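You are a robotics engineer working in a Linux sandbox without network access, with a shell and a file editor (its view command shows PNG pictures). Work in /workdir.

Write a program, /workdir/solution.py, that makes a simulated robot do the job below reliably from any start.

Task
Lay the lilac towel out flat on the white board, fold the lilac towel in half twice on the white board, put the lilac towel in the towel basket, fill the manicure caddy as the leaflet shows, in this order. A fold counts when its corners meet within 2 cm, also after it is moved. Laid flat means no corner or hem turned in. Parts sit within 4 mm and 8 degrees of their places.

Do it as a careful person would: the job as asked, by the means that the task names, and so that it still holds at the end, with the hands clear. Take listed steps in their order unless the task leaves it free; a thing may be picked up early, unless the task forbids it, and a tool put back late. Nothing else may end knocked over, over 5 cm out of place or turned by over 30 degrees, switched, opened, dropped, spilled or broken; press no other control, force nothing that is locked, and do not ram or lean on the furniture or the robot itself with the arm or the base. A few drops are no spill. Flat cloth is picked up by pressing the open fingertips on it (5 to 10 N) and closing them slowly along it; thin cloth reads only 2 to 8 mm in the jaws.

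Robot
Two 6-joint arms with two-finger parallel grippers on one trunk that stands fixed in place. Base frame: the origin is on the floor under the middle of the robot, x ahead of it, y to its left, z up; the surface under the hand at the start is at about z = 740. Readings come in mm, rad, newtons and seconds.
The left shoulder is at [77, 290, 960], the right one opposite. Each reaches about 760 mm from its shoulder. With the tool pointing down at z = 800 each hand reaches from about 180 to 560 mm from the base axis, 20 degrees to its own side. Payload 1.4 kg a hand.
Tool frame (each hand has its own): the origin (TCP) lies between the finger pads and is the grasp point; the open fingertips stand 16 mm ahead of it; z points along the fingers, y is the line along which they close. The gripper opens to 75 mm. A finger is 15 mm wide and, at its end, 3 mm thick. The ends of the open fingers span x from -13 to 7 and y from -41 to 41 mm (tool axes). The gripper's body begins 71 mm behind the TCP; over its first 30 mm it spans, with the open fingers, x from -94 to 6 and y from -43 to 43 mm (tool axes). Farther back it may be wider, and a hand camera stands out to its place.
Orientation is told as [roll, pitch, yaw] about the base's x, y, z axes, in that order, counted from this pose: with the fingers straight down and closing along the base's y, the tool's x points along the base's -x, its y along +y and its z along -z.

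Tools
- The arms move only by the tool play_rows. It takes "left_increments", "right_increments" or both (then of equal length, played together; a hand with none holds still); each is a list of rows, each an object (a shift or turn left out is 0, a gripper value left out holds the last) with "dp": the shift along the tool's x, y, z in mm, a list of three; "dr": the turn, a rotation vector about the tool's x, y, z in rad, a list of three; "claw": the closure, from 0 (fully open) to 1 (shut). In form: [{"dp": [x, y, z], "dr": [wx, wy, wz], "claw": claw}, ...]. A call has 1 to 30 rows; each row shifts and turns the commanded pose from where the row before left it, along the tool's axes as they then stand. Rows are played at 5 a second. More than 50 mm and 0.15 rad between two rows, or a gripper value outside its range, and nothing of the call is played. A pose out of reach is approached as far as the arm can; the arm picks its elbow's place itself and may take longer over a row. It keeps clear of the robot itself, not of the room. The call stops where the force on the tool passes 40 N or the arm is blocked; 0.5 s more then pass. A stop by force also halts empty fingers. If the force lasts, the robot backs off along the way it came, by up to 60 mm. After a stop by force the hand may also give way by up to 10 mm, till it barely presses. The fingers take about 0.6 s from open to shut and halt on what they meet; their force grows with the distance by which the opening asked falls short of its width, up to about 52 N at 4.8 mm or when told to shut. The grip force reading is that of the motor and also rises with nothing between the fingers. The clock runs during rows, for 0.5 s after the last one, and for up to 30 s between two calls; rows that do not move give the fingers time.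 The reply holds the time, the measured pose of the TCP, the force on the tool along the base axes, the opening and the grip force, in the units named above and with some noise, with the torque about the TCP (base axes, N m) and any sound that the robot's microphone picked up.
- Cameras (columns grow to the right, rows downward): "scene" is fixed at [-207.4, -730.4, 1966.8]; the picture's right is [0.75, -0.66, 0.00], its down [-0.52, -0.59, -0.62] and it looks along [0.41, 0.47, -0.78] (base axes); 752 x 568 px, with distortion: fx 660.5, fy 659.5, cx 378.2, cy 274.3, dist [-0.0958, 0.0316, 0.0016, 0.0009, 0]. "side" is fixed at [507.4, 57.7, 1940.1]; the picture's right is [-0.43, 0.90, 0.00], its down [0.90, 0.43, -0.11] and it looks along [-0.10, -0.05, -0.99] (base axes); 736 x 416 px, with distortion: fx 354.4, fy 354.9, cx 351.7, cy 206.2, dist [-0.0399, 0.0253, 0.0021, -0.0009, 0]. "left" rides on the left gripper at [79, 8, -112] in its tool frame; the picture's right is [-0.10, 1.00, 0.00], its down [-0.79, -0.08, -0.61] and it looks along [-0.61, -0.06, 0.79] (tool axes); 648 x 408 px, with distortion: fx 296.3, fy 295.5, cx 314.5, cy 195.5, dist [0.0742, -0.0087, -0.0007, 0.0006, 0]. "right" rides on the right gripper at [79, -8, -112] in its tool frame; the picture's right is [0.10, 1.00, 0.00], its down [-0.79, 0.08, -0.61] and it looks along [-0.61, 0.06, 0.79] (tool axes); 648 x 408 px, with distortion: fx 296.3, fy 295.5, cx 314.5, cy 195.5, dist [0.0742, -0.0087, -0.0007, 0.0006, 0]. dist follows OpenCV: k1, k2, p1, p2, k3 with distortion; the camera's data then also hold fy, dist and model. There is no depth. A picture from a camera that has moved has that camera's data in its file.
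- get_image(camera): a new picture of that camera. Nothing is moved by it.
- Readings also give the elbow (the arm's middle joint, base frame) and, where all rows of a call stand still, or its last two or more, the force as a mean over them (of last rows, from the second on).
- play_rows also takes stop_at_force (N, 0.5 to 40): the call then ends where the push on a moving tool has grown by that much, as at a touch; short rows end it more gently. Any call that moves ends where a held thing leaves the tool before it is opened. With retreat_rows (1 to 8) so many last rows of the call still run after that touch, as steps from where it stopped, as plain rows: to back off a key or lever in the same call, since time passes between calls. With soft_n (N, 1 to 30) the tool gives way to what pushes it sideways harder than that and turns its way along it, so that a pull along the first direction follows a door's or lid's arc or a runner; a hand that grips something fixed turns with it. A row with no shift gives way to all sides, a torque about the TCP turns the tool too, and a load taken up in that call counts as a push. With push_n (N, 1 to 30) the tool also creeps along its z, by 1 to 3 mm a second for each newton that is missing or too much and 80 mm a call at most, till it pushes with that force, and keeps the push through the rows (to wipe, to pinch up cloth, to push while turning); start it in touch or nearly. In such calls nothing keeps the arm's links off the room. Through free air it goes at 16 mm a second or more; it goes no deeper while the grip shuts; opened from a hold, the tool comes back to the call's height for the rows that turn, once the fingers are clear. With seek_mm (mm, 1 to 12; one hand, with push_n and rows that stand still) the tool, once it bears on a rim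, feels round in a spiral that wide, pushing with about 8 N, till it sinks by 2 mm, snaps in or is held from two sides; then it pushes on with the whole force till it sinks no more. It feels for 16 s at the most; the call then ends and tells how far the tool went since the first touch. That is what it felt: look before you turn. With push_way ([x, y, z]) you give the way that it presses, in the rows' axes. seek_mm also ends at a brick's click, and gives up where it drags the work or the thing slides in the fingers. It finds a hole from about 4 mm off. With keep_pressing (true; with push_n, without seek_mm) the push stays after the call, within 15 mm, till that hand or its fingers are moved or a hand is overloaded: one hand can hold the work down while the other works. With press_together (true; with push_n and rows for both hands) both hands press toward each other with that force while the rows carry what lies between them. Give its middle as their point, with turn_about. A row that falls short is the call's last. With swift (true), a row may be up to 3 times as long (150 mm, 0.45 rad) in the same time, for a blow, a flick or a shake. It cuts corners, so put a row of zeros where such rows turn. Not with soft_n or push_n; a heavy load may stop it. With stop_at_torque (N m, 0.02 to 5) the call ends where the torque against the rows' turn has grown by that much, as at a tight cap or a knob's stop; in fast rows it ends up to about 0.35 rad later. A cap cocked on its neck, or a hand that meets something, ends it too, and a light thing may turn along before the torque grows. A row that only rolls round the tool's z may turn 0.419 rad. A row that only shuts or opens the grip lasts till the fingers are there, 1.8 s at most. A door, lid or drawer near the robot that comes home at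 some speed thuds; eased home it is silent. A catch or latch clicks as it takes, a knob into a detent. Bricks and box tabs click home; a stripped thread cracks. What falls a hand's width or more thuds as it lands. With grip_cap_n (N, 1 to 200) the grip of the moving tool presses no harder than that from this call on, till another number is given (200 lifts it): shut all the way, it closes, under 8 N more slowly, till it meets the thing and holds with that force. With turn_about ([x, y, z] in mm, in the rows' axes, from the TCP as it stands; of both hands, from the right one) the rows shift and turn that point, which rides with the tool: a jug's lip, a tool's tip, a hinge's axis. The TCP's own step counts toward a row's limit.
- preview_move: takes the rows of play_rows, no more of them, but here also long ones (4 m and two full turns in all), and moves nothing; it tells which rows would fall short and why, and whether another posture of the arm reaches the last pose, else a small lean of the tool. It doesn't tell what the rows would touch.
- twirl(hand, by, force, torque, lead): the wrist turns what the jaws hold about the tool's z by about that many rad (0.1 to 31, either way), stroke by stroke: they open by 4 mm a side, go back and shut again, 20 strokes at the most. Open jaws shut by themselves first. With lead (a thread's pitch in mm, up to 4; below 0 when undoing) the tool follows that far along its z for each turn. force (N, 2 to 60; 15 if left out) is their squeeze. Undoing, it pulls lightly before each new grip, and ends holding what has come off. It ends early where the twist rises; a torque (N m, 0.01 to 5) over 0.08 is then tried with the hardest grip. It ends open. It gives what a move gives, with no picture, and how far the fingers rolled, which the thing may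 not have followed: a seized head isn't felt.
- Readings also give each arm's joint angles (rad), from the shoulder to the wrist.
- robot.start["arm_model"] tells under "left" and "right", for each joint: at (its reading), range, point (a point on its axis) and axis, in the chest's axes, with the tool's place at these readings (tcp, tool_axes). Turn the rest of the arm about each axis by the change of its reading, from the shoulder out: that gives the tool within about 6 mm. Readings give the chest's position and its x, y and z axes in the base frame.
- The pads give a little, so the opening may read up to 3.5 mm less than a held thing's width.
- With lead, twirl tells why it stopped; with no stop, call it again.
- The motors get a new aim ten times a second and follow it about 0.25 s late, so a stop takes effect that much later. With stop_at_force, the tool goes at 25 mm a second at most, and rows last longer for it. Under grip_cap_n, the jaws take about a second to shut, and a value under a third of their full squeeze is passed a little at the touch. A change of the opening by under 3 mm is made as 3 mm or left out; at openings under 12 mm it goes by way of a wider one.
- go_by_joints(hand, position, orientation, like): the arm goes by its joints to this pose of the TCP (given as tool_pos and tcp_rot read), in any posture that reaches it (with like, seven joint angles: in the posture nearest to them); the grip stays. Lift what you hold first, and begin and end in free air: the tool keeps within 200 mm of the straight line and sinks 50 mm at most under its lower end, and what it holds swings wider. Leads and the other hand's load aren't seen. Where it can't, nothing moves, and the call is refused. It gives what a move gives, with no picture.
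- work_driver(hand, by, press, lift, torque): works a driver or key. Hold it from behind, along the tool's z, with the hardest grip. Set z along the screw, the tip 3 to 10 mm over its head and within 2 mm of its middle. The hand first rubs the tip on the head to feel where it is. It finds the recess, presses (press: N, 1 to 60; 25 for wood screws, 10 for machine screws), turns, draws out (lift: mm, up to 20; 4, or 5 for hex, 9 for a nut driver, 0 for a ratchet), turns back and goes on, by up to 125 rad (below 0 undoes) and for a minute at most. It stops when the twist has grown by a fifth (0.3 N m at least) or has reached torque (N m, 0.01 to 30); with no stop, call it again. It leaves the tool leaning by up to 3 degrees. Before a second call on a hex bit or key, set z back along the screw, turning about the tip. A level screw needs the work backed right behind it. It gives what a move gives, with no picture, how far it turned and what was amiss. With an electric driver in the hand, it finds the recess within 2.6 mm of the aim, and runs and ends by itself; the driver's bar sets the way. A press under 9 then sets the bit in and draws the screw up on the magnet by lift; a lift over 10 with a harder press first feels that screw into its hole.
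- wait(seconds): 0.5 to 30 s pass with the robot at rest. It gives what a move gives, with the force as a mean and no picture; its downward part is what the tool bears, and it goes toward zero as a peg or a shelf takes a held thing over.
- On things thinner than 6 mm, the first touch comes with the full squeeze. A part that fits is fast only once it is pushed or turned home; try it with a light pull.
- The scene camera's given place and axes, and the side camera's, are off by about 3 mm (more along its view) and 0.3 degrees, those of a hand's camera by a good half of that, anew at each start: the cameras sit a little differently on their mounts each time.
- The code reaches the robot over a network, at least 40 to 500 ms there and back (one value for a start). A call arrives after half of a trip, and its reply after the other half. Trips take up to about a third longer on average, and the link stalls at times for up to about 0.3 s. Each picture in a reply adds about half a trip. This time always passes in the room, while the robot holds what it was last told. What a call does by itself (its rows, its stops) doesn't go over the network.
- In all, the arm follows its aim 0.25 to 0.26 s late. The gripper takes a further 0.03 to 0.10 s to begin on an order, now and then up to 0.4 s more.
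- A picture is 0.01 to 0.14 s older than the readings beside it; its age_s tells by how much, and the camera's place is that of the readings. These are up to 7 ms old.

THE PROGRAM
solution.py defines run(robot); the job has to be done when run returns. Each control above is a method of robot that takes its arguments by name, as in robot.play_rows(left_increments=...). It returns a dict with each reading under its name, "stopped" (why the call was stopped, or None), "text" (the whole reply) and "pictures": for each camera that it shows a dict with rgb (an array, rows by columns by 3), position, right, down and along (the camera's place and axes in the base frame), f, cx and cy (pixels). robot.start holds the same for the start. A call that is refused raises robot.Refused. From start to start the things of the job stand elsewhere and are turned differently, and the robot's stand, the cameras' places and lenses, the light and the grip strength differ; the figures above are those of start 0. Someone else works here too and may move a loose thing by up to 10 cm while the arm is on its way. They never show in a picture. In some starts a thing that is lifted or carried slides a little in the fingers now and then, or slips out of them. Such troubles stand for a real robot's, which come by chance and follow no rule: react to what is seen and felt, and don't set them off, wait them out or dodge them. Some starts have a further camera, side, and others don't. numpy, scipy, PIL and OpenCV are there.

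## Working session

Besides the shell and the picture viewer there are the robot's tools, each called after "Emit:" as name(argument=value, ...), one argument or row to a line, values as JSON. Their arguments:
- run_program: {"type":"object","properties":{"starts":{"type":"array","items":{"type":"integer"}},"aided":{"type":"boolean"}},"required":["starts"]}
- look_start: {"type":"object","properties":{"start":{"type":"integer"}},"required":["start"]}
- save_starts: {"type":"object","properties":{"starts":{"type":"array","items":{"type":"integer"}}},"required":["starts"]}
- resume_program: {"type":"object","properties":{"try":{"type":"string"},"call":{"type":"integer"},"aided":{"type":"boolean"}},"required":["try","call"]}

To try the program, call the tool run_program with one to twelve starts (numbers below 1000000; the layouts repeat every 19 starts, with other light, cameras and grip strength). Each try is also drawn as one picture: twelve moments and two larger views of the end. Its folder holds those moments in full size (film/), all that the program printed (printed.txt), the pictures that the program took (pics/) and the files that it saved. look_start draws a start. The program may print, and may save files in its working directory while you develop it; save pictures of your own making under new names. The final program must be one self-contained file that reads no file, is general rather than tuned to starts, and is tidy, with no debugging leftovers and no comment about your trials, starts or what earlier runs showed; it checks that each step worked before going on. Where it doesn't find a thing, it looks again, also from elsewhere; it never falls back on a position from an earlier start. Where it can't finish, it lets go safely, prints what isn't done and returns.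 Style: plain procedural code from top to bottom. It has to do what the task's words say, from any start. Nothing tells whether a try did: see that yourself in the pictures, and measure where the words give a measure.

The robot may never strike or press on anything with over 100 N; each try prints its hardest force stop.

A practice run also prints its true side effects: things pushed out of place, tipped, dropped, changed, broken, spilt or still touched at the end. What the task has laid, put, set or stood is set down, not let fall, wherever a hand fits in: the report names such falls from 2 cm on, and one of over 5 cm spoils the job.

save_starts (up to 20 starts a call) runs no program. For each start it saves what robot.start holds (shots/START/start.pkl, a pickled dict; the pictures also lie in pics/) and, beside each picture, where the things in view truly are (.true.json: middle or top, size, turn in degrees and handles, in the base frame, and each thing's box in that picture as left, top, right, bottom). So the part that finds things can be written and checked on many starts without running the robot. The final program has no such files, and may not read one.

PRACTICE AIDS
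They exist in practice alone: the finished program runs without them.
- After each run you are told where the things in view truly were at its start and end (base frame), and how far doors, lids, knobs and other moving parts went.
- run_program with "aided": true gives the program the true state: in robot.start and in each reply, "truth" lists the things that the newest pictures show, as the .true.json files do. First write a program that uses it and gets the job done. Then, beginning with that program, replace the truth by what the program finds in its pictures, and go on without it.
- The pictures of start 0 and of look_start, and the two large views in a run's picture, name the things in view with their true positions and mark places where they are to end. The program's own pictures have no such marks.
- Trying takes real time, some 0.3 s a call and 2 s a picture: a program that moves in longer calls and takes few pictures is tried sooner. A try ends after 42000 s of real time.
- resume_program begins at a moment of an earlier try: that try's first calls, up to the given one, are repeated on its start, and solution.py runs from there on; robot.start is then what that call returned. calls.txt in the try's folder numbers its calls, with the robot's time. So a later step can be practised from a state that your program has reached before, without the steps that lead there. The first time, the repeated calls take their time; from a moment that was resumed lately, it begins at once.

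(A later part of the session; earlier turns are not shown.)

```bash
cd /workdir; cat src/30_cam.py src/90_run.py; cat dev/rig.py dev/e13.py
```

```text
# ---------------------------------------------------------------- cameras and self-calibration
#
# One Kalman filter holds, for each arm, joint offsets (6), sag of shoulder and elbow (2), a shift of
# its foot (3), the camera's seat (6) and the play that the joints have at present (6), and then
# x, y and yaw of the board and of the caddy.

ARM_SIGMA = np.r_[np.radians([0.7, 1.5, 1.5, 2.5, 1.5, 1.2, 0.5, 0.5]), 7.0, 3.0, 3.0,
                  [1.2] * 3, [0.003] * 3, np.radians([0.15, 0.15, 0.2, 0.3, 0.3, 0.3])]
SLOT = {"left": slice(0, 23), "right": slice(23, 46), "board": slice(46, 49), "caddy": slice(49, 52)}
FINGER_PARTS = (np.array([[8, -1, 17], [-8, -1, 17], [8, 3, 17], [8, 8, -15], [-32, -1, -12], [8, -1, -15]], float),
                np.array([[8, 8, -15], [-32, -1, -12], [8, -1, -15], [7, 27, -52], [7, 28, -70], [-50, -1, -36],
                          [-50, -1, -70], [-50, 28, -70]], float))
PALM = np.array([[x, y, z] for x in (-20, 8) for y in (-45, 45) for z in (-59, -100)], float)


def true_joints(st, hand, q, belief=None):
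    x = (st.belief if belief is None else belief)[SLOT[hand]]
    forearm = np.sin(q[1] + q[2] - FOREARM_BEND)
    sag = np.array([0, x[6] * (np.sin(q[1]) + forearm - 1.5), x[7] * (forearm - 0.9), 0, 0, 0])
    return q + x[:6] + sag + x[17:] * np.exp(-norm(q - st.seen_at[hand]) / 0.8)


def true_pose(st, hand, q, belief=None):
    place, axes = chain(hand, true_joints(st, hand, q, belief))[:2]
    return place + (st.belief if belief is None else belief)[SLOT[hand]][8:11], axes


def joints_to_read(st, hand, place, axes):
    """The joint readings at which the tool truly has this pose."""
    q = joints_for(hand, place - st.belief[SLOT[hand]][8:11], axes)
    middle = q.reshape(-1, 6).mean(0)
    return q - (true_joints(st, hand, middle) - middle)


def seat_camera(st, view, belief=None):
    """The view with its camera where the calibration puts it."""
    x = (st.belief if belief is None else belief)[SLOT[view.name]]
    place, axes = true_pose(st, view.name, view.q, belief)
    own = st.camera[view.name]
    return SimpleNamespace(**{**vars(view), "place": place + axes @ (own.place + x[11:14]), "tool": place,
                              "tool_axes": axes, "axes": axes @ rot_of(x[14:17]) @ own.axes})


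def raw_view(name, picture):
    u, _, vt = np.linalg.svd(np.array([picture["right"], picture["down"], picture["along"]], float).T)
    lens = np.array([[picture["f"], 0, picture["cx"]], [0, picture.get("fy", picture["f"]), picture["cy"]], [0, 0, 1.0]])
    return SimpleNamespace(name=name, rgb=np.asarray(picture["rgb"]), place=np.array(picture["position"], float),
                           axes=u @ vt, lens=lens, dist=np.array(picture.get("dist", np.zeros(5)), float))


def finger_mask(st, hand, width):
    """The part of a hand's picture that its own gripper leaves free."""
    own = st.camera[hand]
    free = np.ones(own.rgb.shape[:2], np.uint8)
    for part in [PALM] + [(part + [0, width / 2, 0]) * [1, side, 1] for part in FINGER_PARTS for side in (-1, 1)]:
        cv2.fillConvexPoly(free, cv2.convexHull(np.int32(project(own, part))), 0)
    return cv2.erode(free, np.ones((7, 7), np.uint8))


def hide_arm(st, view, hand):
    """Leave out of a view what this arm covers."""
    place, axes = pose_now(st, hand)
    joints = chain(hand, joints_now(st, hand))[2]
    centres, radii = balls(place, axes, st.reply[hand + "_grip_width"])
    centres = np.concatenate([centres] + [np.linspace(joints[i], joints[i + 1], 9) for i in (1, 2, 3)])
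    radii = np.r_[radii + 10, np.full(27, 60.0)]
    depths = (centres - view.place) @ view.axes[:, 2]
    for pixel, depth, radius in zip(project(view, centres), depths, radii):
        if depth > radius:
            cv2.circle(view.free, (int(pixel[0]), int(pixel[1])), int(1.15 * view.lens[0, 0] * radius / depth), 0, -1)


def past_shelf(eye, points):
    """Whether the lines of sight from eye down through these points miss the robot's own shelf."""
    way = points - eye
    level = eye + way * ((SHELF_TOP - eye[..., 2]) / np.minimum(way[..., 2], -1e-6))[..., None]
    return (eye[..., 2] < SHELF_TOP) | (np.abs(level[..., :2]) > SHELF_SIZE / 2 + 3).any(-1)


def make_view(st, name, picture):
    view = raw_view(name, picture)
    view.soft = cv2.GaussianBlur(view.rgb.astype(np.float32), (0, 0), 0.7) + 3.0
    view.free = np.ones(view.rgb.shape[:2], np.uint8)
    if name in HANDS:
        axes = view.axes @ st.camera[name].axes.T
        view.q = joints_for(name, view.place - axes @ st.camera[name].place, axes)
        view.free = finger_mask(st, name, st.reply[name + "_grip_width"])
        view = seat_camera(st, view)
    pixels = np.stack(np.meshgrid(*[np.arange(0, size + 7, 8) for size in view.free.shape[::-1]]), -1)
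    clear = past_shelf(view.place, view.place + rays(view, pixels)).astype(np.uint8)
    view.free &= cv2.erode(np.kron(clear, np.ones((8, 8), np.uint8)), np.ones((9, 9), np.uint8))[:len(view.free), :view.free.shape[1]]
    for hand in HANDS:
        if hand != name:
            hide_arm(st, view, hand)
    return view


def look(st, name):
    return make_view(st, name, st.robot.get_image(camera=name)["pictures"][name])


def project(view, points):
    local = (np.asarray(points, float) - view.place) @ view.axes
    depth = np.maximum(local[..., 2], 1.0)
    x, y = local[..., 0] / depth, local[..., 1] / depth
    k1, k2, p1, p2, k3 = view.dist
    r2 = np.minimum(x * x + y * y, 2.2)
    gain = 1 + r2 * (k1 + r2 * (k2 + r2 * k3))
    u = view.lens[0, 0] * (x * gain + 2 * p1 * x * y + p2 * (r2 + 2 * x * x)) + view.lens[0, 2]
    v = view.lens[1, 1] * (y * gain + p1 * (r2 + 2 * y * y) + 2 * p2 * x * y) + view.lens[1, 2]
    return np.clip(np.stack([u, v], -1), -5000, 5000)


def rays(view, pixels):
    pixels = np.asarray(pixels, float)
    flat = cv2.undistortPointsIter(pixels.reshape(-1, 1, 2), view.lens, view.dist, None, None, (3, 20, 1e-7))
    return (at_height(flat.reshape(-1, 2), 1.0) @ view.axes.T).reshape(pixels.shape[:-1] + (3,))


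def on_level(view, pixels, z):
    way = rays(view, pixels)
    return view.place + way * ((z - view.place[2]) / way[..., 2])[..., None]


def sample(image, pixels):
    """The image's values at these pixels; zero outside the picture."""
    flat = pixels.reshape(-1, 2).astype(np.float32)
    rows = -(-len(flat) // 1024)
    grid = np.resize(flat, (rows, 1024, 2))
    values = cv2.remap(image.astype(np.float32), grid[..., 0], grid[..., 1], cv2.INTER_LINEAR)
    return values.reshape((-1,) + image.shape[2:])[:len(flat)].reshape(pixels.shape[:-1] + image.shape[2:])


def in_sight(view, pixels):
    return sample(view.free, pixels) > 0.99


def level_grid(low, high, step, z):
    """Points on a level; the first index runs along x, the second along y."""
    x, y = np.meshgrid(np.arange(low[0], high[0], step), np.arange(low[1], high[1], step), indexing="ij")
    return np.stack([x, y, np.full_like(x, z)], -1)


def placed(pose, points):
    """Points of a thing that stands at pose (x, y, yaw), in the base frame."""
    return np.asarray(points, float) @ turn(2, pose[2]).T + [pose[0], pose[1], 0.0]


def local_to(pose, points):
    return (np.asarray(points, float)[..., :2] - pose[:2]) @ turn(2, pose[2])[:2, :2]


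def pose_of(st, thing):
    return st.belief[SLOT[thing]].copy()


def set_pose(st, thing, pose, spread):
    """Take a thing's pose as newly found, to within spread."""
    slot = SLOT[thing]
    st.belief[slot] = pose
    st.doubt[slot, :] = st.doubt[:, slot] = 0
    st.doubt[slot, slot] = np.diag(np.array([spread, spread, spread / 200]) ** 2)


def loosen(st, thing, spread):
    st.doubt[SLOT[thing], SLOT[thing]] += np.diag(np.array([spread, spread, spread / 200]) ** 2)


def register(st, view, thing, find_edges, reaches, least):
    """Fit the calibration and the thing's pose to its edges in a hand's picture.

    find_edges(view, pose, reach) gives points of the thing, the pixels where its edges were found within
    reach of them, and the edges' normals. Returns the view as corrected, or None if they do not fit.
    """
    hand = view.name
    play = np.arange(SLOT[hand].stop - 6, SLOT[hand].stop)
    kept = np.ones(len(st.belief))
    kept[play] = 0.8 * np.exp(-norm(view.q - st.seen_at[hand]) / 0.8)
    prior, doubt = st.belief * kept, st.doubt * np.outer(kept, kept)
    doubt[play, play] += ARM_SIGMA[17:] ** 2 * (1 - kept[play] ** 2)
    seen_before, st.seen_at[hand] = st.seen_at[hand], view.q
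    used = np.r_[SLOT[hand], SLOT[thing]]
    steps = np.r_[ARM_SIGMA, 1.0, 1.0, 0.005] * 0.01
    belief, trust = prior.copy(), np.linalg.inv(doubt)

    def pixels(guess, points):
        return project(seat_camera(st, view, guess), placed(guess[SLOT[thing]], points))

    for reach in reaches:
        points, found, normals = find_edges(seat_camera(st, view, belief), belief[SLOT[thing]], reach)
        if len(points) < least:
            st.seen_at[hand] = seen_before
            return None
        now = pixels(belief, points)
        slope = np.zeros((len(points), len(belief)))
        for index, step in zip(used, steps):
            slope[:, index] = ((pixels(belief + step * (np.arange(len(belief)) == index), points) - now) * normals).sum(1) / step
        miss = ((found - now) * normals).sum(1)
        change = np.zeros(len(belief))
        for scale in (reach, reach / 2, reach / 4, reach / 6):
            left = miss - slope @ change
            weight = 1 / (1 + (left / max(scale, 0.6)) ** 2) ** 2 * min(1.0, 25 / len(points)) / 0.5 ** 2
            gained = trust + slope.T @ (slope * weight[:, None])
            change = np.linalg.solve(gained, slope.T @ (weight * miss) + trust @ (prior - belief))
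        belief += change
    fits = np.abs(miss - slope @ change) < 1.2
    if fits.sum() < least or fits.mean() < 0.6 or (belief - prior) @ trust @ (belief - prior) > 45:
        st.seen_at[hand] = seen_before
        return None
    st.belief, st.doubt = belief, np.linalg.inv(gained)
    return seat_camera(st, view)


def edge_profiles(view, points, along, outward, reach):
    """Lines of pixels across a modelled edge, running outward: middles, normals, offsets and pixels."""
    middle = project(view, points)
    way = unit(project(view, points + along) - middle)
    normals = np.stack([-way[:, 1], way[:, 0]], -1)
    normals *= np.sign(((project(view, points + outward) - middle) * normals).sum(1))[:, None]
    offsets = np.arange(-reach - 3, reach + 3.1, 0.5)
    return middle, normals, offsets, middle[:, None] + offsets[None, :, None] * normals[:, None]


def step_offset(profiles, offsets, best, span):
    """Where each profile makes its step, within the window of span samples that starts at best."""
    window = np.take_along_axis(profiles, best[:, None] + np.arange(span + 1), 1)
    share = np.clip((window - window[:, :1]) / (window[:, -1:] - window[:, :1] + 1e-9), 0, 1)
    return offsets[best + span] - 0.5 * (share.sum(1) - 0.5)


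# ---------------------------------------------------------------- the white board

def warmth(colours):
    """Low on the board and the towel, high on wood."""
    return np.log((colours[..., 0] + 1e-3) / (colours[..., 2] + 1e-3))


def lilac(colours):
    """About zero on white, grey and wood, high on the towel."""
    return np.log((colours[..., 0] + 1) * (colours[..., 2] + 1) / (colours[..., 1] + 1) ** 2)


def rectangle(size):
    return np.array([[1, 1], [-1, 1], [-1, -1], [1, -1]]) * np.asarray(size) / 2


def board_edges(view, pose, reach):
    corners = at_height(rectangle(BOARD_SIZE), BOARD_Z)
    points = np.concatenate([np.linspace(a, b, 70)[1:-1] for a, b in zip(corners, np.roll(corners, -1, 0))])
    along = np.repeat(unit(np.roll(corners, -1, 0) - corners), 68, 0) @ turn(2, pose[2]).T
    middle, normals, offsets, lines = edge_profiles(view, placed(pose, points), along, np.cross(along, UP), reach)
    colours, free = sample(view.soft, lines), in_sight(view, lines)
    warm, blue, span = warmth(colours), colours[..., 2], 12
    rise = warm[:, span:] - warm[:, :-span]
    rise *= free[:, span:] & free[:, :-span] & (blue[:, :-span] > np.maximum(85, 1.15 * blue[:, span:]))
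    rise *= (warm[:, :-span] < 0.5) & (colours[:, :-span, 1] > 0.97 * blue[:, :-span]) & (colours[:, span:, 0] > 60)
    best, good = rise.argmax(1), rise.max(1) > 0.25
    offset = step_offset(blue, offsets, best, span)
    return points[good], (middle + offset[:, None] * normals)[good], normals[good]


def best_rectangle(score, grid, size, bands, yaws):
    """The pose of a rectangle that best fits a map. bands: (from, to, weight), by distance outside its outline."""
    step = grid[1, 0, 0] - grid[0, 0, 0]
    half = int((norm(size) / 2 + 30) / step)
    offsets = level_grid([-half * step] * 2, [(half + 0.5) * step] * 2, step, 0.0)
    best = (-np.inf, None)
    for yaw in yaws:
        outside = (np.abs(local_to(np.array([0, 0, yaw]), offsets)) - np.asarray(size) / 2).max(-1)
        kernel = np.zeros(outside.shape, np.float32)
        for low, high, weight in bands:
            band = (outside >= low) & (outside < high)
            kernel[band] = weight / band.sum()
        fit = cv2.filter2D(score.astype(np.float32), -1, kernel, borderType=cv2.BORDER_CONSTANT)
        cell = np.unravel_index(fit.argmax(), fit.shape)
        best = max(best, (fit[cell], np.r_[grid[cell][:2], yaw]), key=lambda item: item[0])
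    return best


def find_board(st, views):
    """Search these views for the board; True if it is there."""
    grid = level_grid((100, -520), (900, 520), 5.0, BOARD_Z)
    votes, count = np.zeros(grid.shape[:2]), np.zeros(grid.shape[:2])
    for view in views:
        pixels = project(view, grid)
        colours, free = sample(view.soft, pixels), in_sight(view, pixels)
        warm, light = warmth(colours), colours[..., 0] > 0.45 * np.percentile(view.soft[..., 0], 97)
        vote = free * light * np.clip((0.47 - warm) / 0.08, -1, 1) * np.where(lilac(colours) > 0.16, 0.02, 1)
        votes, count = votes + vote, count + np.abs(vote)
    fit, pose = best_rectangle(votes / np.maximum(count, 1), grid, BOARD_SIZE, ((-35, -5, 1), (5, 30, -1)), np.radians(np.arange(-42, 43, 3)))
    if fit > 0.7:
        set_pose(st, "board", pose, 10.0)
    return fit > 0.7


def look_at_board(st, hand):
    """A picture by this hand, its camera's pose corrected by the board's edges where they show."""
    view = look(st, hand)
    fitted = register(st, view, "board", board_edges, (28, 12, 5, 3), 40)
    st.board_seen = fitted is not None
    return fitted or view


# ---------------------------------------------------------------- the job

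def start_state(robot):
    start = robot.start
    st = SimpleNamespace(robot=robot, reply=start, camera={}, aim={}, seen_at={}, adrift={hand: False for hand in HANDS})
    st.bottles, st.in_hand, st.white = leaflet_order(), None, np.array([220.0, 205.0, 185.0])
    st.grips, st.hints, st.missed, st.random = {}, [], np.zeros(2), np.random.default_rng(0)
    st.rounds, st.stale, st.widest, st.basket = 0, 0, 0.0, None
    st.belief = np.zeros(52)
    st.doubt = np.diag(np.r_[ARM_SIGMA, ARM_SIGMA, [100.0, 100.0, 1.0] * 2] ** 2)
    for hand in HANDS:
        place, axes = read_pose(start, hand)
        view = raw_view(hand, start["pictures"][hand] if hand in start.get("pictures", {})
                        else robot.get_image(camera=hand)["pictures"][hand])
        view.place, view.axes = axes.T @ (view.place - place), axes.T @ view.axes
        st.camera[hand] = view
        st.aim[hand] = st.seen_at[hand] = joints_for(hand, place, axes)
    return st


def let_go_safely(st):
    """Put down whatever the hands hold and take them out of the way."""
    try:
        set_down(st)
        if st.in_hand is not None:
            bottle, plan = st.in_hand
            plan.put = plan.take
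            stand_bottle(st, bottle, plan, bottle.foot)
        park(st, HANDS)
    except (GiveUp, st.robot.Refused) as trouble:
        print("The hands could not be cleared:", trouble)


def run(robot):
    st = start_state(robot)
    undone = ["flatten, fold and put away the towel", "fill the manicure caddy"]
    try:
        locate_board(st, [make_view(st, name, picture) for name, picture in robot.start["pictures"].items()])
        for step in (tend_towel, fill_caddy):
            step(st)
            park(st, HANDS)
            undone.pop(0)
        print("The towel lies folded in its basket and the caddy is filled.")
    except (GiveUp, robot.Refused) as trouble:
        print(f"Stopped: {trouble}. Not done: {'; '.join(undone)}.")
        let_go_safely(st)


# ======== experiment rig (development only)
import os, pickle, time, copy, traceback
np.set_printoptions(precision=1, suppress=True, linewidth=200)
RUN = int(os.path.basename(os.getcwd()).split('_')[0]) if os.path.basename(os.getcwd())[0].isdigit() else int(os.environ.get('RUN', 0))
START = int(os.getcwd().split('_start')[-1].split('_')[0]) if '_start' in os.getcwd() else 0


class Logged:
    def __init__(self, robot):
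        self.robot, self.start, self.Refused, self.log, self.st, self.truth, self.tag = robot, robot.start, robot.Refused, [], None, robot.start.get('truth'), ''
        self.known = {}
        self.t0 = time.time()
        self.note(robot.start)

    def note(self, r):
        for t in r.get('truth') or []:
            if 'centre' in t: self.known[t['name']] = t

    def __getattr__(self, name):
        def call(**kw):
            r = getattr(self.robot, name)(**kw)
            self.note(r)
            keep = {k: v for k, v in r.items() if k not in ('pictures', 'truth')}
            keep['pictures'] = {c: {k: v for k, v in p.items() if k != 'rgb'} for c, p in (r.get('pictures') or {}).items()}
            self.log.append(dict(n=len(self.log) + 1, call=name, kw=kw, tag=self.tag, r=keep, real=time.time() - self.t0, truth=dict(self.known),
                                 aim=dict(self.st.aim) if self.st else None, belief=self.st.belief.copy() if self.st else None,
                                 doubt=self.st.doubt.astype(np.float32) if self.st and name == 'get_image' else None,
                                 seen_at=dict(self.st.seen_at) if self.st else None))
            if r.get('stopped') or 'out of reach' in r.get('text', ''):
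                say("   !! call", len(self.log), self.tag, r.get('stopped'), [l for l in r['text'].split(chr(10)) if 'reach' in l])
            return r
        return call

    def save(self):
        pickle.dump(self.log, open('log.pkl', 'wb'))


def mine(st, p):
    """A true place in my frame (by the board)."""
    b = st.robot.known['white board']
    p = np.asarray(p, float)
    return placed(pose_of(st, 'board'), at_height(local_to(np.array([*b['centre'][:2], np.radians(b['yaw'] + 90)]), p), p[..., 2]))


def own_corners(st):
    return mine(st, st.robot.known['lilac towel']['own_corners'])


def tell(st, tag, hands=()):
    st.robot.tag = tag
    t = st.robot.known.get('lilac towel', {})
    s = '%s #%d t=%.0f real=%.0f open=%s' % (tag, len(st.robot.log), st.reply['t'], time.time() - st.robot.t0, t.get('lies_open'))
    for h in hands:
        p, R = pose_now(st, h)
        s += ' | %s %s w=%.1f F=%s' % (h[0], p, st.reply[h + '_grip_width'], st.reply[h + '_force'])
        if t:
            c = (own_corners(st) - p) @ R
            k = norm(c).argmin()
            s += ' corner%d in tool %s' % (k, c[k])
    say(s)


def resumed(robot):
    """The state that an earlier try had at the call from which this one goes on."""
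    import glob
    here = robot.start
    for d in sorted(glob.glob('/workdir/runs/*_start%d' % START) + glob.glob('/workdir/runs/*_start%d_*' % START), reverse=True):
        if not os.path.exists(d + '/log.pkl') or os.path.samefile(d, '.'): continue
        L = pickle.load(open(d + '/log.pkl', 'rb'))
        for i, l in enumerate(L):
            r = l['r']
            if 't' in r and abs(r['t'] - here['t']) < 0.6 and all(norm(np.subtract(r[h + '_tool_pos'], here[h + '_tool_pos'])) < 1.5 for h in HANDS):
                say('resumed from', d, l['n'], r['t'], here['t'])
                first = pickle.load(open(d + '/start.pkl', 'rb'))
                st = start_state(SimpleNamespace(start=first))
                shots = [e for e in L if e['doubt'] is not None]
                st.doubt = ([e for e in shots if e['n'] > l['n']] or shots[-1:])[0]['doubt'].astype(float)
                st.robot, st.reply, st.belief, st.aim, st.seen_at = robot, here, l['belief'].copy(), dict(l['aim']), dict(l['seen_at'])
                robot.known = {**l['truth'], **robot.known}
                return st, first
    raise SystemExit('no such moment')


def experiment(robot, body):
    robot = Logged(robot)
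    if robot.start['t'] > 0.5:
        st, first = resumed(robot)
    else:
        st, first = start_state(robot), robot.start
    robot.st = st
    pickle.dump({k: ({c: {**p, 'rgb': np.zeros(p['rgb'].shape, np.uint8)} for c, p in v.items() if c in HANDS} if k == 'pictures' else v) for k, v in first.items()}, open('start.pkl', 'wb'))
    try:
        body(st)
    except Exception:
        say(traceback.format_exc())
    finally:
        robot.save()


def say(*a):
    with open('res.txt', 'a') as f: print(*a, file=f)
print_ = print



DEPTH = [0]
def trace(name, after=None, before=None):
    """Log each call of a function of the program."""
    inner = globals()[name]
    def outer(st, *a, **k):
        n0, t0, tag = len(st.robot.log), st.reply['t'], st.robot.tag
        label = ' '.join([name] + [x if isinstance(x, str) else x.name for x in a if isinstance(x, str) or hasattr(x, 'socket')])
        st.robot.tag = label
        if before: say('  ' * DEPTH[0] + '> ' + label, before(st, *a, **k))
        DEPTH[0] += 1
        try: r = inner(st, *a, **k)
        finally: DEPTH[0] -= 1; st.robot.tag = tag
        try: extra = after(st, r, *a, **k) if after else r
        except Exception as e: extra = 'log failed %r' % e
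        if extra != 'quiet': say('  ' * DEPTH[0] + label, '#%d-%d t=%.0f+%.0f' % (n0, len(st.robot.log), t0, st.reply['t'] - t0), extra)
        if DEPTH[0] <= 1: st.robot.save()
        return r
    globals()[name] = outer


def ints(x): return np.round(x).astype(int).tolist()
def r1(x): return np.round(x, 1).tolist()
NAMES={'remover':'remover bottle','cuticle oil':'cuticle oil bottle','hand cream':'hand cream pot','base coat':'base coat bottle','red lacquer':'red lacquer bottle','plum lacquer':'plum lacquer bottle','top coat':'top coat bottle'}
def true_foot(st,b):
    t=st.robot.known[NAMES[b.name]]; return np.array([*t['centre'][:2],t['centre'][2]-b.height/2])
def true_hole(st,b):
    c=st.robot.known['manicure caddy']; return placed([*c['centre'][:2],np.radians(c['yaw'])],at_height(b.socket,CADDY_Z))
def rel(st,b): return r1(true_foot(st,b)-true_hole(st,b)), st.robot.known[NAMES[b.name]]['tilt']


def trace_bottles():
    trace('locate_board', lambda st, r, v: r1(pose_of(st, 'board')[:2] - st.robot.known['white board']['centre'][:2]))
    trace('survey_kit', lambda st, r: (r1(pose_of(st, 'caddy')[:2] - mine(st, st.robot.known['manicure caddy']['centre'])[:2]),
          [None if b.foot is None else int(norm((b.foot - mine(st, true_foot(st, b)))[:2])) for b in st.bottles]))
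    trace('take_bottle', lambda st, r, b, p, t: (r, 'hold', p.hold, 'lean %.2f tilt %.1f' % (np.arccos(-p.take[2, 2]), p.tilt), st.reply['left_grip_width'], st.reply['left_grip_force']))
    trace('look_with_bottle', lambda st, r, b, p, *a: (bool(r), 'mid', r1(held_pose(st, p)[0] + b.height / 2 * (held_pose(st, p)[1] - UP) - socket_of(st, b, CADDY_Z)), 'true', rel(st, b)))
    trace('release_bottle', lambda st, r, b, p: 'quiet', lambda st, b, p: (r1(held_pose(st, p)[0] - socket_of(st, b, CADDY_Z)), rel(st, b)))
    trace('seat_bottle', lambda st, r, b, p: (r, rel(st, b)))
    trace('stand_bottle', lambda st, r, b, *a: rel(st, b))
    trace('in_socket', lambda st, r, b, v: 'quiet' if r else (len(v), rel(st, b)))
    trace('fill_socket', lambda st, r, b: '')
    trace('fill_caddy', lambda st, r: [rel(st, b) for b in st.bottles])


def towel_truth(st): return st.robot.known.get('lilac towel', {})
def near_true(st, p):
    d = norm(own_corners(st)[:, :2] - np.asarray(p)[:2]); return '%d:%d' % (d.argmin(), d.min())
def in_tool(st, h):
    p, R = pose_now(st, h); c = (own_corners(st) - p) @ R; k = norm(c).argmin()
    return '%s w%.1f c%d%s' % (h[0], st.reply[h + '_grip_width'], k, ints(c[k]))
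def on_board(st): return [ints(at_height(local_to(pose_of(st, 'board'), c), c[2] - BOARD_Z)) for c in own_corners(st)]
def gaps(st):
    c = own_corners(st); d = norm(c[:, None, :2] - c[None, :, :2]); e = norm(c[:, None] - c[None])
    return 'pairs %s spread %d (3d %d)' % (sorted(ints(np.sort(d, 1)[:, 1])), d.max(), e.max())
def flaws(st): return {k: round(float(v), 1) for k, v in st.flaws.items() if v >= 0.9} if isinstance(getattr(st, 'flaws', 0), dict) else ''


class Late(Exception): pass


def trace_cloth(limit=1e9):
    def seen(st, r, *a):
        return 'open %s area %.2f' % (towel_truth(st).get('lies_open'), r.area / 100300), ['%.2f@%s' % (c.like, near_true(st, c.place)) for c in towel_corners(r) if c.like > 0.1]
    inner = globals()['see_towel']
    def limited(st, *a):
        if st.reply['t'] - st.robot.start['t'] > limit: raise Late()
        return inner(st, *a)
    globals()['see_towel'] = limited
    trace('see_towel', seen)
    trace('shape_of', lambda st, r, towel, reached: (r and r[0], flaws(st), on_board(st)) if r or reached or towel.area > 90000 else 'quiet')
    trace('open_up', lambda st, r, t: 'quiet')
    trace('pinch', lambda st, r, grips, *a: (r, ['%s %.2f d%d' % (in_tool(st, h), getattr(g, 'sure', 1), g.depth) for h, g in grips.items()]))
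    trace('draw_out', lambda st, r, h: (r, in_tool(st, h)))
    trace('second_corner', lambda st, r, h: r and '%.2f@%s' % (r.sure, near_true(st, r.edge)))
    trace('spread_out', lambda st, r: ('span %d' % r, [in_tool(st, h) for h in HANDS]))
    trace('lay_back', lambda st, r: '')
    trace('turn_round', lambda st, r, t, a: ('%.2f' % a, on_board(st)))
    trace('fold_over', lambda st, r, *a: (r, [in_tool(st, h) for h in st.grips], gaps(st)))
    for name in ('fold_forward', 'fold_across', 'put_away'): trace(name, lambda st, r, c: (r, gaps(st), on_board(st)))
    trace('find_basket', lambda st, r: ('fit %.2f' % st.flaws, r1(st.basket[:2] - mine(st, st.robot.known["towel basket"]['centre'])[:2])))
    trace('in_basket', lambda st, r: (r, flaws(st), gaps(st), ints(own_corners(st)[:, 2])))
    trace('tend_towel', lambda st, r: 'TOWEL DONE')
CAP = 720
trace_bottles(); trace_cloth(CAP - 90)
def stack(st):
    c = own_corners(st); c = c[ORDER] if ORDER else c
    box = mine(st, towel_truth(st)['corners'])[:, :2]; m = box.mean(0)
    ways = unit(box - np.roll(box, 1, 0)); lens = norm(box - np.roll(box, 1, 0)); a = ways[lens.argmax()]
    a = a * np.sign(a @ (m - c[:, :2].mean(0))); b = square_to(a, c[:, :2].mean(0) - m)
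    return 'STACK %d' % norm(c[:, None, :2] - c[None, :, :2]).max(), ints((c[1:, :2] - c[0, :2]) @ np.array([b, a]).T), ints(c[:, 2] - BOARD_Z)
ORDER = []
_fa = fold_across
def fold_across(st, corners):
    c = own_corners(st); l = local_to(pose_of(st, 'board'), c)
    right, left = [k for k in np.argsort(c[:, 2]) if l[k, 1] < 0], [k for k in np.argsort(c[:, 2]) if l[k, 1] >= 0]
    ORDER[:] = right + left[::-1]
    r = _fa(st, corners); say(*stack(st)); return r
def snaps(st, tag):
    c = own_corners(st)[:, :2].mean(0); m = mine(st, towel_truth(st)['corners'])[:, :2].mean(0); keep = st.robot.tag
    park(st, ['left'])
    for name, centre, size, dist in (('above', (c + 2 * m) / 3, 200, 260.), ('outside', c + 70 * unit(c - m), 170, 230.)):
        st.robot.tag = 'snap %s %s' % (tag, name)
        v = look_over(st, 'right', at_height(centre + rectangle((size, size)), BOARD_Z), [], dist)
    st.robot.tag = keep
_pa = put_away
def put_away(st, corners):
    snaps(st, 'board'); r = _pa(st, corners); say(*stack(st), 'box', ints(local_to(st.basket, mine(st, towel_truth(st)['corners'])))); return r
_ib = in_basket
def in_basket(st):
    r = _ib(st); snaps(st, 'basket')
    if st.reply['t'] < CAP - 290: say('FORCED REDO'); return False
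    return r
trace('corner_from_above', lambda st, r, *a: ints(r - own_corners(st)[np.argsort(norm(own_corners(st)[:, :2] - r) + 3 * own_corners(st)[:, 2])[0], :2]))
_fs = fill_socket
def fill_socket(st, b):
    if st.reply['t'] > CAP - 40: raise Late()
    return _fs(st, b)
def body(st):
    locate_board(st, [make_view(st, n, p) for n, p in st.robot.start['pictures'].items()])
    try: tend_towel(st)
    except (Late, GiveUp) as e: say('cloth stopped', repr(e))
    set_down(st); park(st, HANDS)
    if st.reply['t'] < CAP - 100:
        try: fill_caddy(st)
        except (Late, GiveUp) as e: say('bottles stopped', repr(e))
def run(robot): experiment(robot, body)
```

```bash
cd /workdir; cat src/62_flatten.py; cat dev/t70.py; cat dev/load.py
```

```text
# ---------------------------------------------------------------- laying the towel out flat
#
# Held by the two corners of one hem, the towel hangs open and can be laid down flat. Where no such two corners
# show, one hand draws the towel out over the board: its last end is a corner, and so is the one across from that.

DIAGONAL_SPAN = 365.0


def flat_place(st):
    """Where the middle of the flat towel belongs, in the board's axes: on the board, and clear of the robot's shelf."""
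    return np.array([np.clip(395.0 - pose_of(st, "board")[0], -23.0, 33.0), 0.0])


def rated_corners(st, towel):
    """The outline's corners, each with the chance that it is one of the towel's own."""
    corners = towel_corners(towel)
    for corner in corners:
        corner.like = max(corner.like, 0.4 * (towel.area > 0.92 * TOWEL_LONG * TOWEL_SHORT and abs(corner.opening - np.pi / 2) < 0.3))
        hinted = [sure for place, sure in st.hints if norm(corner.place - place) < 40 and corner.opening < 2.0]
        corner.sure = max(corner.like, 0.12 * np.exp(-corner.opening), *hinted)
        corner.luck = np.exp(st.random.normal(0, 0.03 * st.rounds))
    return corners


def plan_corner(st, hand, corner, toward):
    """The best pinch at a corner for a pull toward this way, or None.

    Of the cloth in the fingers, lead is to face the other hand, or crease if the towel is laid on its other face.
    """
    hem, other = corner.sides[np.argsort(-corner.sides @ toward)]
    by_hem = hem @ toward > corner.inward @ toward
    options = [(0.2, corner.place, corner.inward, CORNER_DEPTH)]
    if by_hem and corner.like > 0.3:
        options.append((0.0, corner.place + HEM_INSET * hem, square_to(hem, other), HEM_DEPTH))
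    grips = []
    for cost, edge, inward, depth in options:
        lead, crease = (hem, square_to(inward, hem - other)) if by_hem else (inward, inward)
        grip = plan_pinch(st, hand, edge, inward, depth, corner.place if corner.like > 0.5 else None, facing=crease * by_hem)
        if grip is not None:
            grip.cost, grip.sure, grip.lead, grip.crease = grip.cost + cost, corner.sure, lead, crease
            grips.append(grip)
    return min(grips, key=lambda grip: grip.cost, default=None)


def cost_of_both(st, grips):
    """The cost of two pinches at once; without end if one is out of reach or the arms would meet."""
    if None in grips.values() or arms_apart(st, {hand: pinch_pose(grip, 20) for hand, grip in grips.items()}) < 15:
        return np.inf
    return sum(grip.cost for grip in grips.values())


def hem_shows(towel, a, b):
    """From 0 to 1: how plainly an edge runs all the way between two corners, with nothing lying across it."""
    share, across = np.linspace(0.22, 0.92, 36)[:, None], square_to(b - a, (0, 1))
    slope = np.abs(np.tensordot(across, np.gradient(towel.shade - towel.mask, CELL), 1))
    first, last, bulge = [grid.ravel() for grid in np.meshgrid(*[np.arange(-reach, reach + 1, 3.0) for reach in (21, 9, 15)])]
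    aside = (1 - share) * first + share * last + 4 * share * (1 - share) * bulge
    paths = read_map(towel, ndimage.maximum_filter(slope, 2), a + share[..., None] * (b - a) + aside[..., None] * across)
    grain = np.median(slope[towel.mask]) + 0.001
    return np.clip(np.percentile(paths, 12, axis=0).max() / grain - 1.3, 0, 1)


def pair_worth(towel, a, b):
    """What it is worth to hold these two corners: most those of a long hem, least those of a diagonal."""
    span = norm(a.place - b.place)
    if span < 190:
        return 0.0
    shows, chance = hem_shows(towel, a.place, b.place), a.sure * b.sure
    odds = 1 + 6 * shows * np.exp(-(min(abs(span - TOWEL_SHORT + 8), abs(span - TOWEL_LONG + 8)) / 25) ** 2)
    worth = np.interp(span, (190, 240, 290, 320, 385, 400), (0.0, 0.65, 0.65, 1.0, 1.0, 0.0)) * (0.25 + 0.75 * shows)
    return chance * odds / (1 + chance * (odds - 1)) * max(worth, 0.25 * (span > 340)) * a.luck * b.luck


def best_pair(st, towel, corners):
    """Pinches for both hands at the likely ends of a hem, or None."""
    best = (0.17, None)
    for left in corners:
        for right in corners:
            way = right.place - left.place
            worth = pair_worth(towel, left, right) * (0.6 + 0.2 * (left.like + right.like)) * (way[1] < -0.25 * norm(way))
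            if worth > best[0]:
                grips = {"left": plan_corner(st, "left", left, way), "right": plan_corner(st, "right", right, -way)}
                best = max(best, (worth * np.exp(-0.2 * cost_of_both(st, grips)), grips), key=lambda item: item[0])
    return best[1]


def best_turn(st, towel):
    """For an open towel that lies crosswise: pinches near the ends of a diagonal and the angle to turn it by; or None."""
    box = cv2.boxPoints(cv2.minAreaRect(outline(towel)[0].astype(np.float32))).astype(float)
    along = square_to(min(box[1] - box[0], box[2] - box[1], key=norm), (1, 0))
    if towel.area < 0.85 * TOWEL_LONG * TOWEL_SHORT or along[0] < 0.75:
        return None
    best, left = (np.inf, None), square_to(along, (0, 1))
    for offset in (130, -130, 90, -90):
        grips = {hand: plan_pinch(st, hand, box.mean(0) + SIDE[hand] * (offset * along + TOWEL_SHORT / 2 * left),
                                  -SIDE[hand] * left, HEM_DEPTH) for hand in HANDS}
        angle = pose_of(st, "board")[2] + np.sign(offset) * np.pi / 2 - bearing(along)
        best = min(best, (cost_of_both(st, grips) + abs(angle) - abs(offset) / 30, (grips, angle)), key=lambda item: item[0])
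    return best[1]


def way_to_place(st, towel):
    """The towel's middle, and the way from there to where it belongs."""
    middle = at_height(towel.grid[towel.mask].mean(0), BOARD_Z)
    return middle, placed(pose_of(st, "board"), [*flat_place(st), BOARD_Z]) - middle


def best_slide(st, towel):
    """For an open towel that lies out of place: a pinch at the side that is to lead it back; or None."""
    edge, (middle, shift) = outline(towel)[0], way_to_place(st, towel)
    if towel.area < 0.8 * TOWEL_LONG * TOWEL_SHORT or norm(shift) < 30:
        return None
    index = (unit(edge - middle[:2]) @ shift[:2]).argmax()
    inward = square_to(edge[(index + 8) % len(edge)] - edge[index - 8], -shift[:2])
    grips = {hand: plan_pinch(st, hand, edge[index], inward, HEM_DEPTH) for hand in HANDS}
    hand = min((hand for hand in HANDS if grips[hand]), key=lambda hand: grips[hand].cost, default=None)
    return hand and {hand: grips[hand]}


def best_single(st, towel, corners, anywhere):
    """A pinch for one hand at the likeliest corner or, if asked for or where none is in reach, anywhere on the towel."""
    options = [(corner.sure * corner.luck, hand, plan_corner(st, hand, corner, corner.inward)) for corner in corners for hand in HANDS]
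    inside = towel.grid[ndimage.binary_erosion(towel.mask, iterations=12)]
    for spot in st.random.permutation(inside)[:6]:
        for hand in HANDS:
            inward = heading(azimuth(hand, spot) + np.pi / 2)
            grip = plan_pinch(st, hand, spot - 20 * inward, inward, CORNER_DEPTH)
            if grip is not None:
                grip.sure = 0.0
            options.append((10.0 if anywhere else 0.005, hand, grip))
    options = [(worth * np.exp(-0.5 * grip.cost + 0.15 * SIDE[hand]), {hand: grip}) for worth, hand, grip in options if grip is not None]
    if not options:
        raise GiveUp("the towel is out of reach")
    return max(options, key=lambda item: item[0])[1]


def turned(grip, way, to):
    """The pinch's axes, turned about the upright so that this way of the cloth in it points that way."""
    return turn(2, bearing(to) - bearing(way)) @ grip.axes


def draw_out(st, hand):
    """Let the towel hang from one hand, then trail it over the board to that hand's side, keeping hold."""
    grip, board = st.grips[hand], pose_of(st, "board")
    begin = np.array([np.clip(board[0] - 110, 280, 350), board[1] - 140 * SIDE[hand]])
    end = np.array([np.clip(board[0] + 130, 520, 610), board[1] + 190 * SIDE[hand]])
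    axes, tip = turned(grip, grip.inward, begin - end), tip_now(st, hand)
    grip.lead = grip.crease = grip.inward
    park(st, [OTHER[hand]])
    over = at_height((tip[:2] + board[:2]) / 2, max(tip[2], 1000))
    way = [(spot, pose_now(st, hand)[1]) for spot in (tip + 40 * UP, over)]
    if not carry(st, {hand: way + [(at_height(begin, 1190), axes)]}, 35):
        return False
    way = [(at_height(begin + share * (end - begin), z), axes) for share, z in ((0.12, 1130), (0.5, 980), (0.85, 860), (1, 815))]
    return carry(st, {hand: way}, 25)


def second_corner(st, hand):
    """While the other hand holds the towel: a pinch for this one at another corner than it has just left, or None."""
    left_at = tip_now(st, hand)[:2]
    other, tip, points = st.grips[OTHER[hand]], tip_now(st, OTHER[hand]), board_points(st)
    towel = towel_map(st, look_over(st, hand, points[norm(points[:, :2] - tip[:2]) > 170]))
    edge, raised = outline(towel)[0], tip[2] > BOARD_Z + 40
    if not len(edge):
        return None
    st.hints = [(edge[norm(edge - tip[:2]).argmax()], 0.45)] * int(raised)
    held = SimpleNamespace(place=tip[:2] + (45 if raised else 25) * unit(tip[:2] - edge.mean(0)), sure=0.9, luck=1.0)
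    best = (0.05, None)
    for corner in rated_corners(st, towel):
        worth = pair_worth(towel, held, corner) * (other.sure > 0.3)
        if raised and corner.sure > 0.4 and norm(corner.place - tip[:2]) > 310:
            worth = max(worth, 0.09)
        grip = plan_corner(st, hand, corner, held.place - corner.place) if worth > best[0] else None
        if grip is not None and arms_apart(st, {hand: pinch_pose(grip, 20), OTHER[hand]: pose_now(st, OTHER[hand])}) > 15:
            best = max(best, (worth * np.exp(-0.3 * grip.cost), grip if raised or norm(corner.place - left_at) > 70 else None), key=lambda item: item[0])
    return best[1]


def spread_out(st):
    """Lift the towel by both hands, pull its hem straight and lay it down from the board's near end to its far end.

    Gives the span between the hands, or zero if the towel was lost.
    """
    grips, board = dict(st.grips), pose_of(st, "board")
    tips = {hand: tip_now(st, hand) for hand in HANDS}
    way, middle = (tips["left"] - tips["right"])[:2], (tips["left"] + tips["right"])[:2] / 2
    axes = {hand: turned(grip, grip.lead if SIDE[hand] * cross(grip.lead, grip.inward) < 0 else grip.crease,
                         -SIDE[hand] * heading(board[2] + np.pi / 2)) for hand, grip in grips.items()}
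    ahead, aside = flat_place(st)

    def ways(half, *spots):
        return {hand: [(placed(board, [x, aside + SIDE[hand] * half, z]), axes[hand]) for x, z in spots] for hand in HANDS}

    half, hang = np.clip(norm(way) / 2 - 15, 95, 145), np.clip(430.0 - board[0], -60, 60)
    swing, centre = wrap(board[2] + np.pi / 2 - bearing(way)), placed(board, [hang, aside, 0])[:2]
    lift = {hand: [(at_height(middle + share * (centre - middle) + SIDE[hand] * reach * heading(bearing(way) + share * swing), z),
                    axes[hand] if share > 0.6 else turn(2, share * swing) @ pose_now(st, hand)[1])
                   for share, reach, z in ((0, norm(way) / 2 - 10, 880), (0.35, half, 1000), (0.7, half, 1060), (1, half, 1080))] for hand in HANDS}
    if not carry(st, lift, 30):
        return 0.0
    for half in np.arange(half + 15, 240, 12.5):
        if not carry(st, ways(half, (hang, 1080)), 10):
            return 0.0
        span = norm(tip_now(st, "left") - tip_now(st, "right"))
        if 2 * half - span > 14:
            break
    length, end = TOWEL_SHORT - 30, ahead + TOWEL_SHORT / 2 - 40
    if span < 285:
        length, end, aside = TOWEL_LONG - 30, min(end + 102, 668 - board[0], 195), np.clip(-board[1], -50, 30)
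    spots = [(end - back, BOARD_Z + up) for back, up in ((length + 25, length + 60), (length + 12, length + 10),
                                                         (0.65 * length, 0.69 * length), (0.22 * length, 0.26 * length), (0, 10))]
    if not carry(st, ways(span / 2 + 2, spots[0]), 25) or not carry(st, ways(span / 2 + 2, *spots[1:]), 20):
        return 0.0
    sure, beyond = (0.85, (0, 28)) if span > DIAGONAL_SPAN else (0.55, (20, 20))
    st.hints = [(tip_now(st, hand)[:2] + turn(2, board[2])[:2, :2] @ (beyond[0], SIDE[hand] * beyond[1]), sure) for hand in HANDS]
    return span


def turn_round(st, towel, angle):
    """Slide the open towel round on the board, and to its place."""
    grips, (middle, shift) = dict(st.grips), way_to_place(st, towel)
    carry(st, {hand: [(at_height(middle + share * shift + 1.01 * turn(2, share * angle) @ (grip.tip - middle), BOARD_Z + 14),
                       turn(2, share * angle) @ grip.axes) for share in np.linspace(0, 1, 9)] for hand, grip in grips.items()}, 16)
    st.hints = []


def work_toward_hem(st):
    """Go from the present hold to one at the two ends of a hem, and spread the towel by that."""
    lying = False
    for _ in range(4):
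        if len(st.grips) == 1:
            hand = next(iter(st.grips))
            second = (lying or draw_out(st, hand)) and second_corner(st, OTHER[hand])
            if not second or not pinch(st, {OTHER[hand]: second}):
                return
        span = spread_out(st)
        lying = span > DIAGONAL_SPAN
        if lying:
            let_go(st, ["right" if st.grips["left"].sure > 0.3 else "left"])
            grip, = st.grips.values()
            grip.lead, grip.crease, grip.sure = grip.inward, grip.inward, 0.9
        elif span > 0:
            brush_out(st, heading(pose_of(st, "board")[2]))
        if len(st.grips) != 1:
            return


def open_up(st, towel):
    """One round of opening the towel; it ends with the hands empty. Rounds that gain nothing lead to a fresh start."""
    st.rounds += 1
    st.stale, st.widest = (st.stale + 1) * (towel.area < st.widest + 3000), max(st.widest, towel.area)
    corners = rated_corners(st, towel)
    grips, angle = best_turn(st, towel) or (best_pair(st, towel, corners), None)
    if grips is None:
        grips, angle = best_slide(st, towel), 0.0
    if grips is None or st.stale > 3:
        grips, angle = best_single(st, towel, corners, st.rounds % 8 == 0), None
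        st.widest = 0.0
    if not pinch(st, grips):
        lay_back(st)
    elif angle is not None:
        turn_round(st, towel, angle)
    else:
        work_toward_hem(st)
    set_down(st)


def set_down(st):
    """Lower the hands that hold the towel to the board, let go, and take all hands up."""
    low = {hand: [(at_height(tip_now(st, hand), BOARD_Z + 20), pose_now(st, hand)[1])] for hand in st.grips if tip_now(st, hand)[2] > BOARD_Z + 30}
    if low:
        carry(st, low, 20)
    hands = [hand for hand in HANDS if hand in st.grips or tip_now(st, hand)[2] < 800]
    if hands:
        let_go(st, hands)


from load import *
# stack crops: t70.py RUN 'snap basket above'
run,tag=sys.argv[1:3]; ims=[]
for d in sorted(glob.glob(f'/workdir/runs/{run}_start*')):
    T=Try(d); L=T.L
    for j in T.shots:
        if L[j]['tag']!=tag: continue
        v=T.view(j); c=T.corners(j); box=T.mine(j,L[j]['truth']['lilac towel']['corners'])[:,:2]; m=box.mean(0)
        ways=unit(box-np.roll(box,1,0)); a=ways[norm(box-np.roll(box,1,0)).argmax()]; a=a*np.sign(a@(m-c[:,:2].mean(0)))
        pose=np.r_[m,bearing(a)]; g=placed(pose,level_grid((-125,-100),(125,100),0.8,765)); im=sample(v.rgb,project(v,g))[...,::-1]
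        im=np.clip((im-np.median(im[120:200,90:160].reshape(-1,3),0))*2.2+150,0,255).astype(np.uint8).copy()
        for p in c:
            q=(local_to(pose,on_level(v,project(v,p),765))+(125,100))/0.8
            cv2.circle(im,(int(q[1]),int(q[0])),2,[(255,0,0),(0,160,0),(0,200,255),(0,0,255)][int((c[:,2]<p[2]).sum())],-1)
        cv2.putText(im,'%d %d'%(T.k,norm(c[:,None,:2]-c[None,:,:2]).max()),(3,305),0,0.6,(0,0,200),2); ims.append(im)
h,w=ims[0].shape[:2]; mont(ims,'/workdir/v/m1.png',5,w,h)
# rebuild views from a try's log
import sys,pickle,glob,json,os; sys.path.insert(0,'/workdir/dev')
from core import *
from mont import mont
np.set_printoptions(precision=1,suppress=True,linewidth=200)
class Try:
    def __init__(s,d):
        s.d=d; s.L=pickle.load(open(d+'/log.pkl','rb')); k=int(d.rstrip('/').split('_start')[-1]); s.k=k
        pics={c:s.picture('%s/pics/000_%s.png'%(d,c)) for c in ('left','right','scene','side') if os.path.exists('%s/pics/000_%s.png'%(d,c))}
        if os.path.exists(d+'/start.pkl'): start=pickle.load(open(d+'/start.pkl','rb'))
        else: start=pickle.load(open(f'/workdir/shots/{k}/start.pkl','rb'))
        s.start=start; s.st=start_state(SimpleNamespace(start=start))
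        files=sorted(glob.glob(d+'/pics/*.png'),key=lambda f:int(os.path.basename(f).split('_')[0])); files=[f for f in files if not os.path.basename(f).startswith('000')]
        s.shots=[i for i,l in enumerate(s.L) if l['call']=='get_image']
        s.file=dict(zip(s.shots,files))
    def picture(s,f):
        p=json.load(open(f[:-4]+'.json')); p['rgb']=cv2.imread(f)[:,:,::-1].copy(); return p
    def view(s,i):
        """view of log entry i, with the calibration as it was after that picture"""
        l=s.L[i]; st=s.st; nxt=s.L[min(i+1,len(s.L)-1)]
        st.reply=[e['r'] for e in s.L[:i] if 't' in e['r']][-1] if any('t' in e['r'] for e in s.L[:i]) else s.start
        st.belief=nxt['belief'].copy(); st.seen_at=dict(nxt['seen_at']); st.doubt=l['doubt'].astype(float); st.aim=dict(l['aim'])
        c=l['kw']['camera']; p=dict(l['r']['pictures'][c]); p['rgb']=cv2.imread(s.file[i])[:,:,::-1].copy()
        v=make_view(st,c,p)
        if i==len(s.L)-1 and c in HANDS: v=register(st,v,'board',board_edges,(28,12,5,3),40) or v
        return v
    def mine(s,i,p):
        b=s.L[i]['truth']['white board']; p=np.asarray(p,float)
        return placed(pose_of(s.st,'board'),at_height(local_to(np.array([*b['centre'][:2],np.radians(b['yaw']+90)]),p),p[...,2]))
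    def corners(s,i): return s.mine(i,s.L[i]['truth']['lilac towel']['own_corners'])
def ortho(v,B,z=748,step=1.0,half=(240,280)):
    g=level_grid(B[:2]-half,B[:2]+half,step,z); px=project(v,g)
    im=sample(v.rgb,px)[...,::-1]*(0.5+0.5*in_sight(v,px))[...,None]
    return np.ascontiguousarray(im[::-1,::-1]).astype(np.uint8), (lambda p: np.stack([g[-1,-1,1]-np.asarray(p)[...,1],g[-1,-1,0]-np.asarray(p)[...,0]],-1)/step)
```

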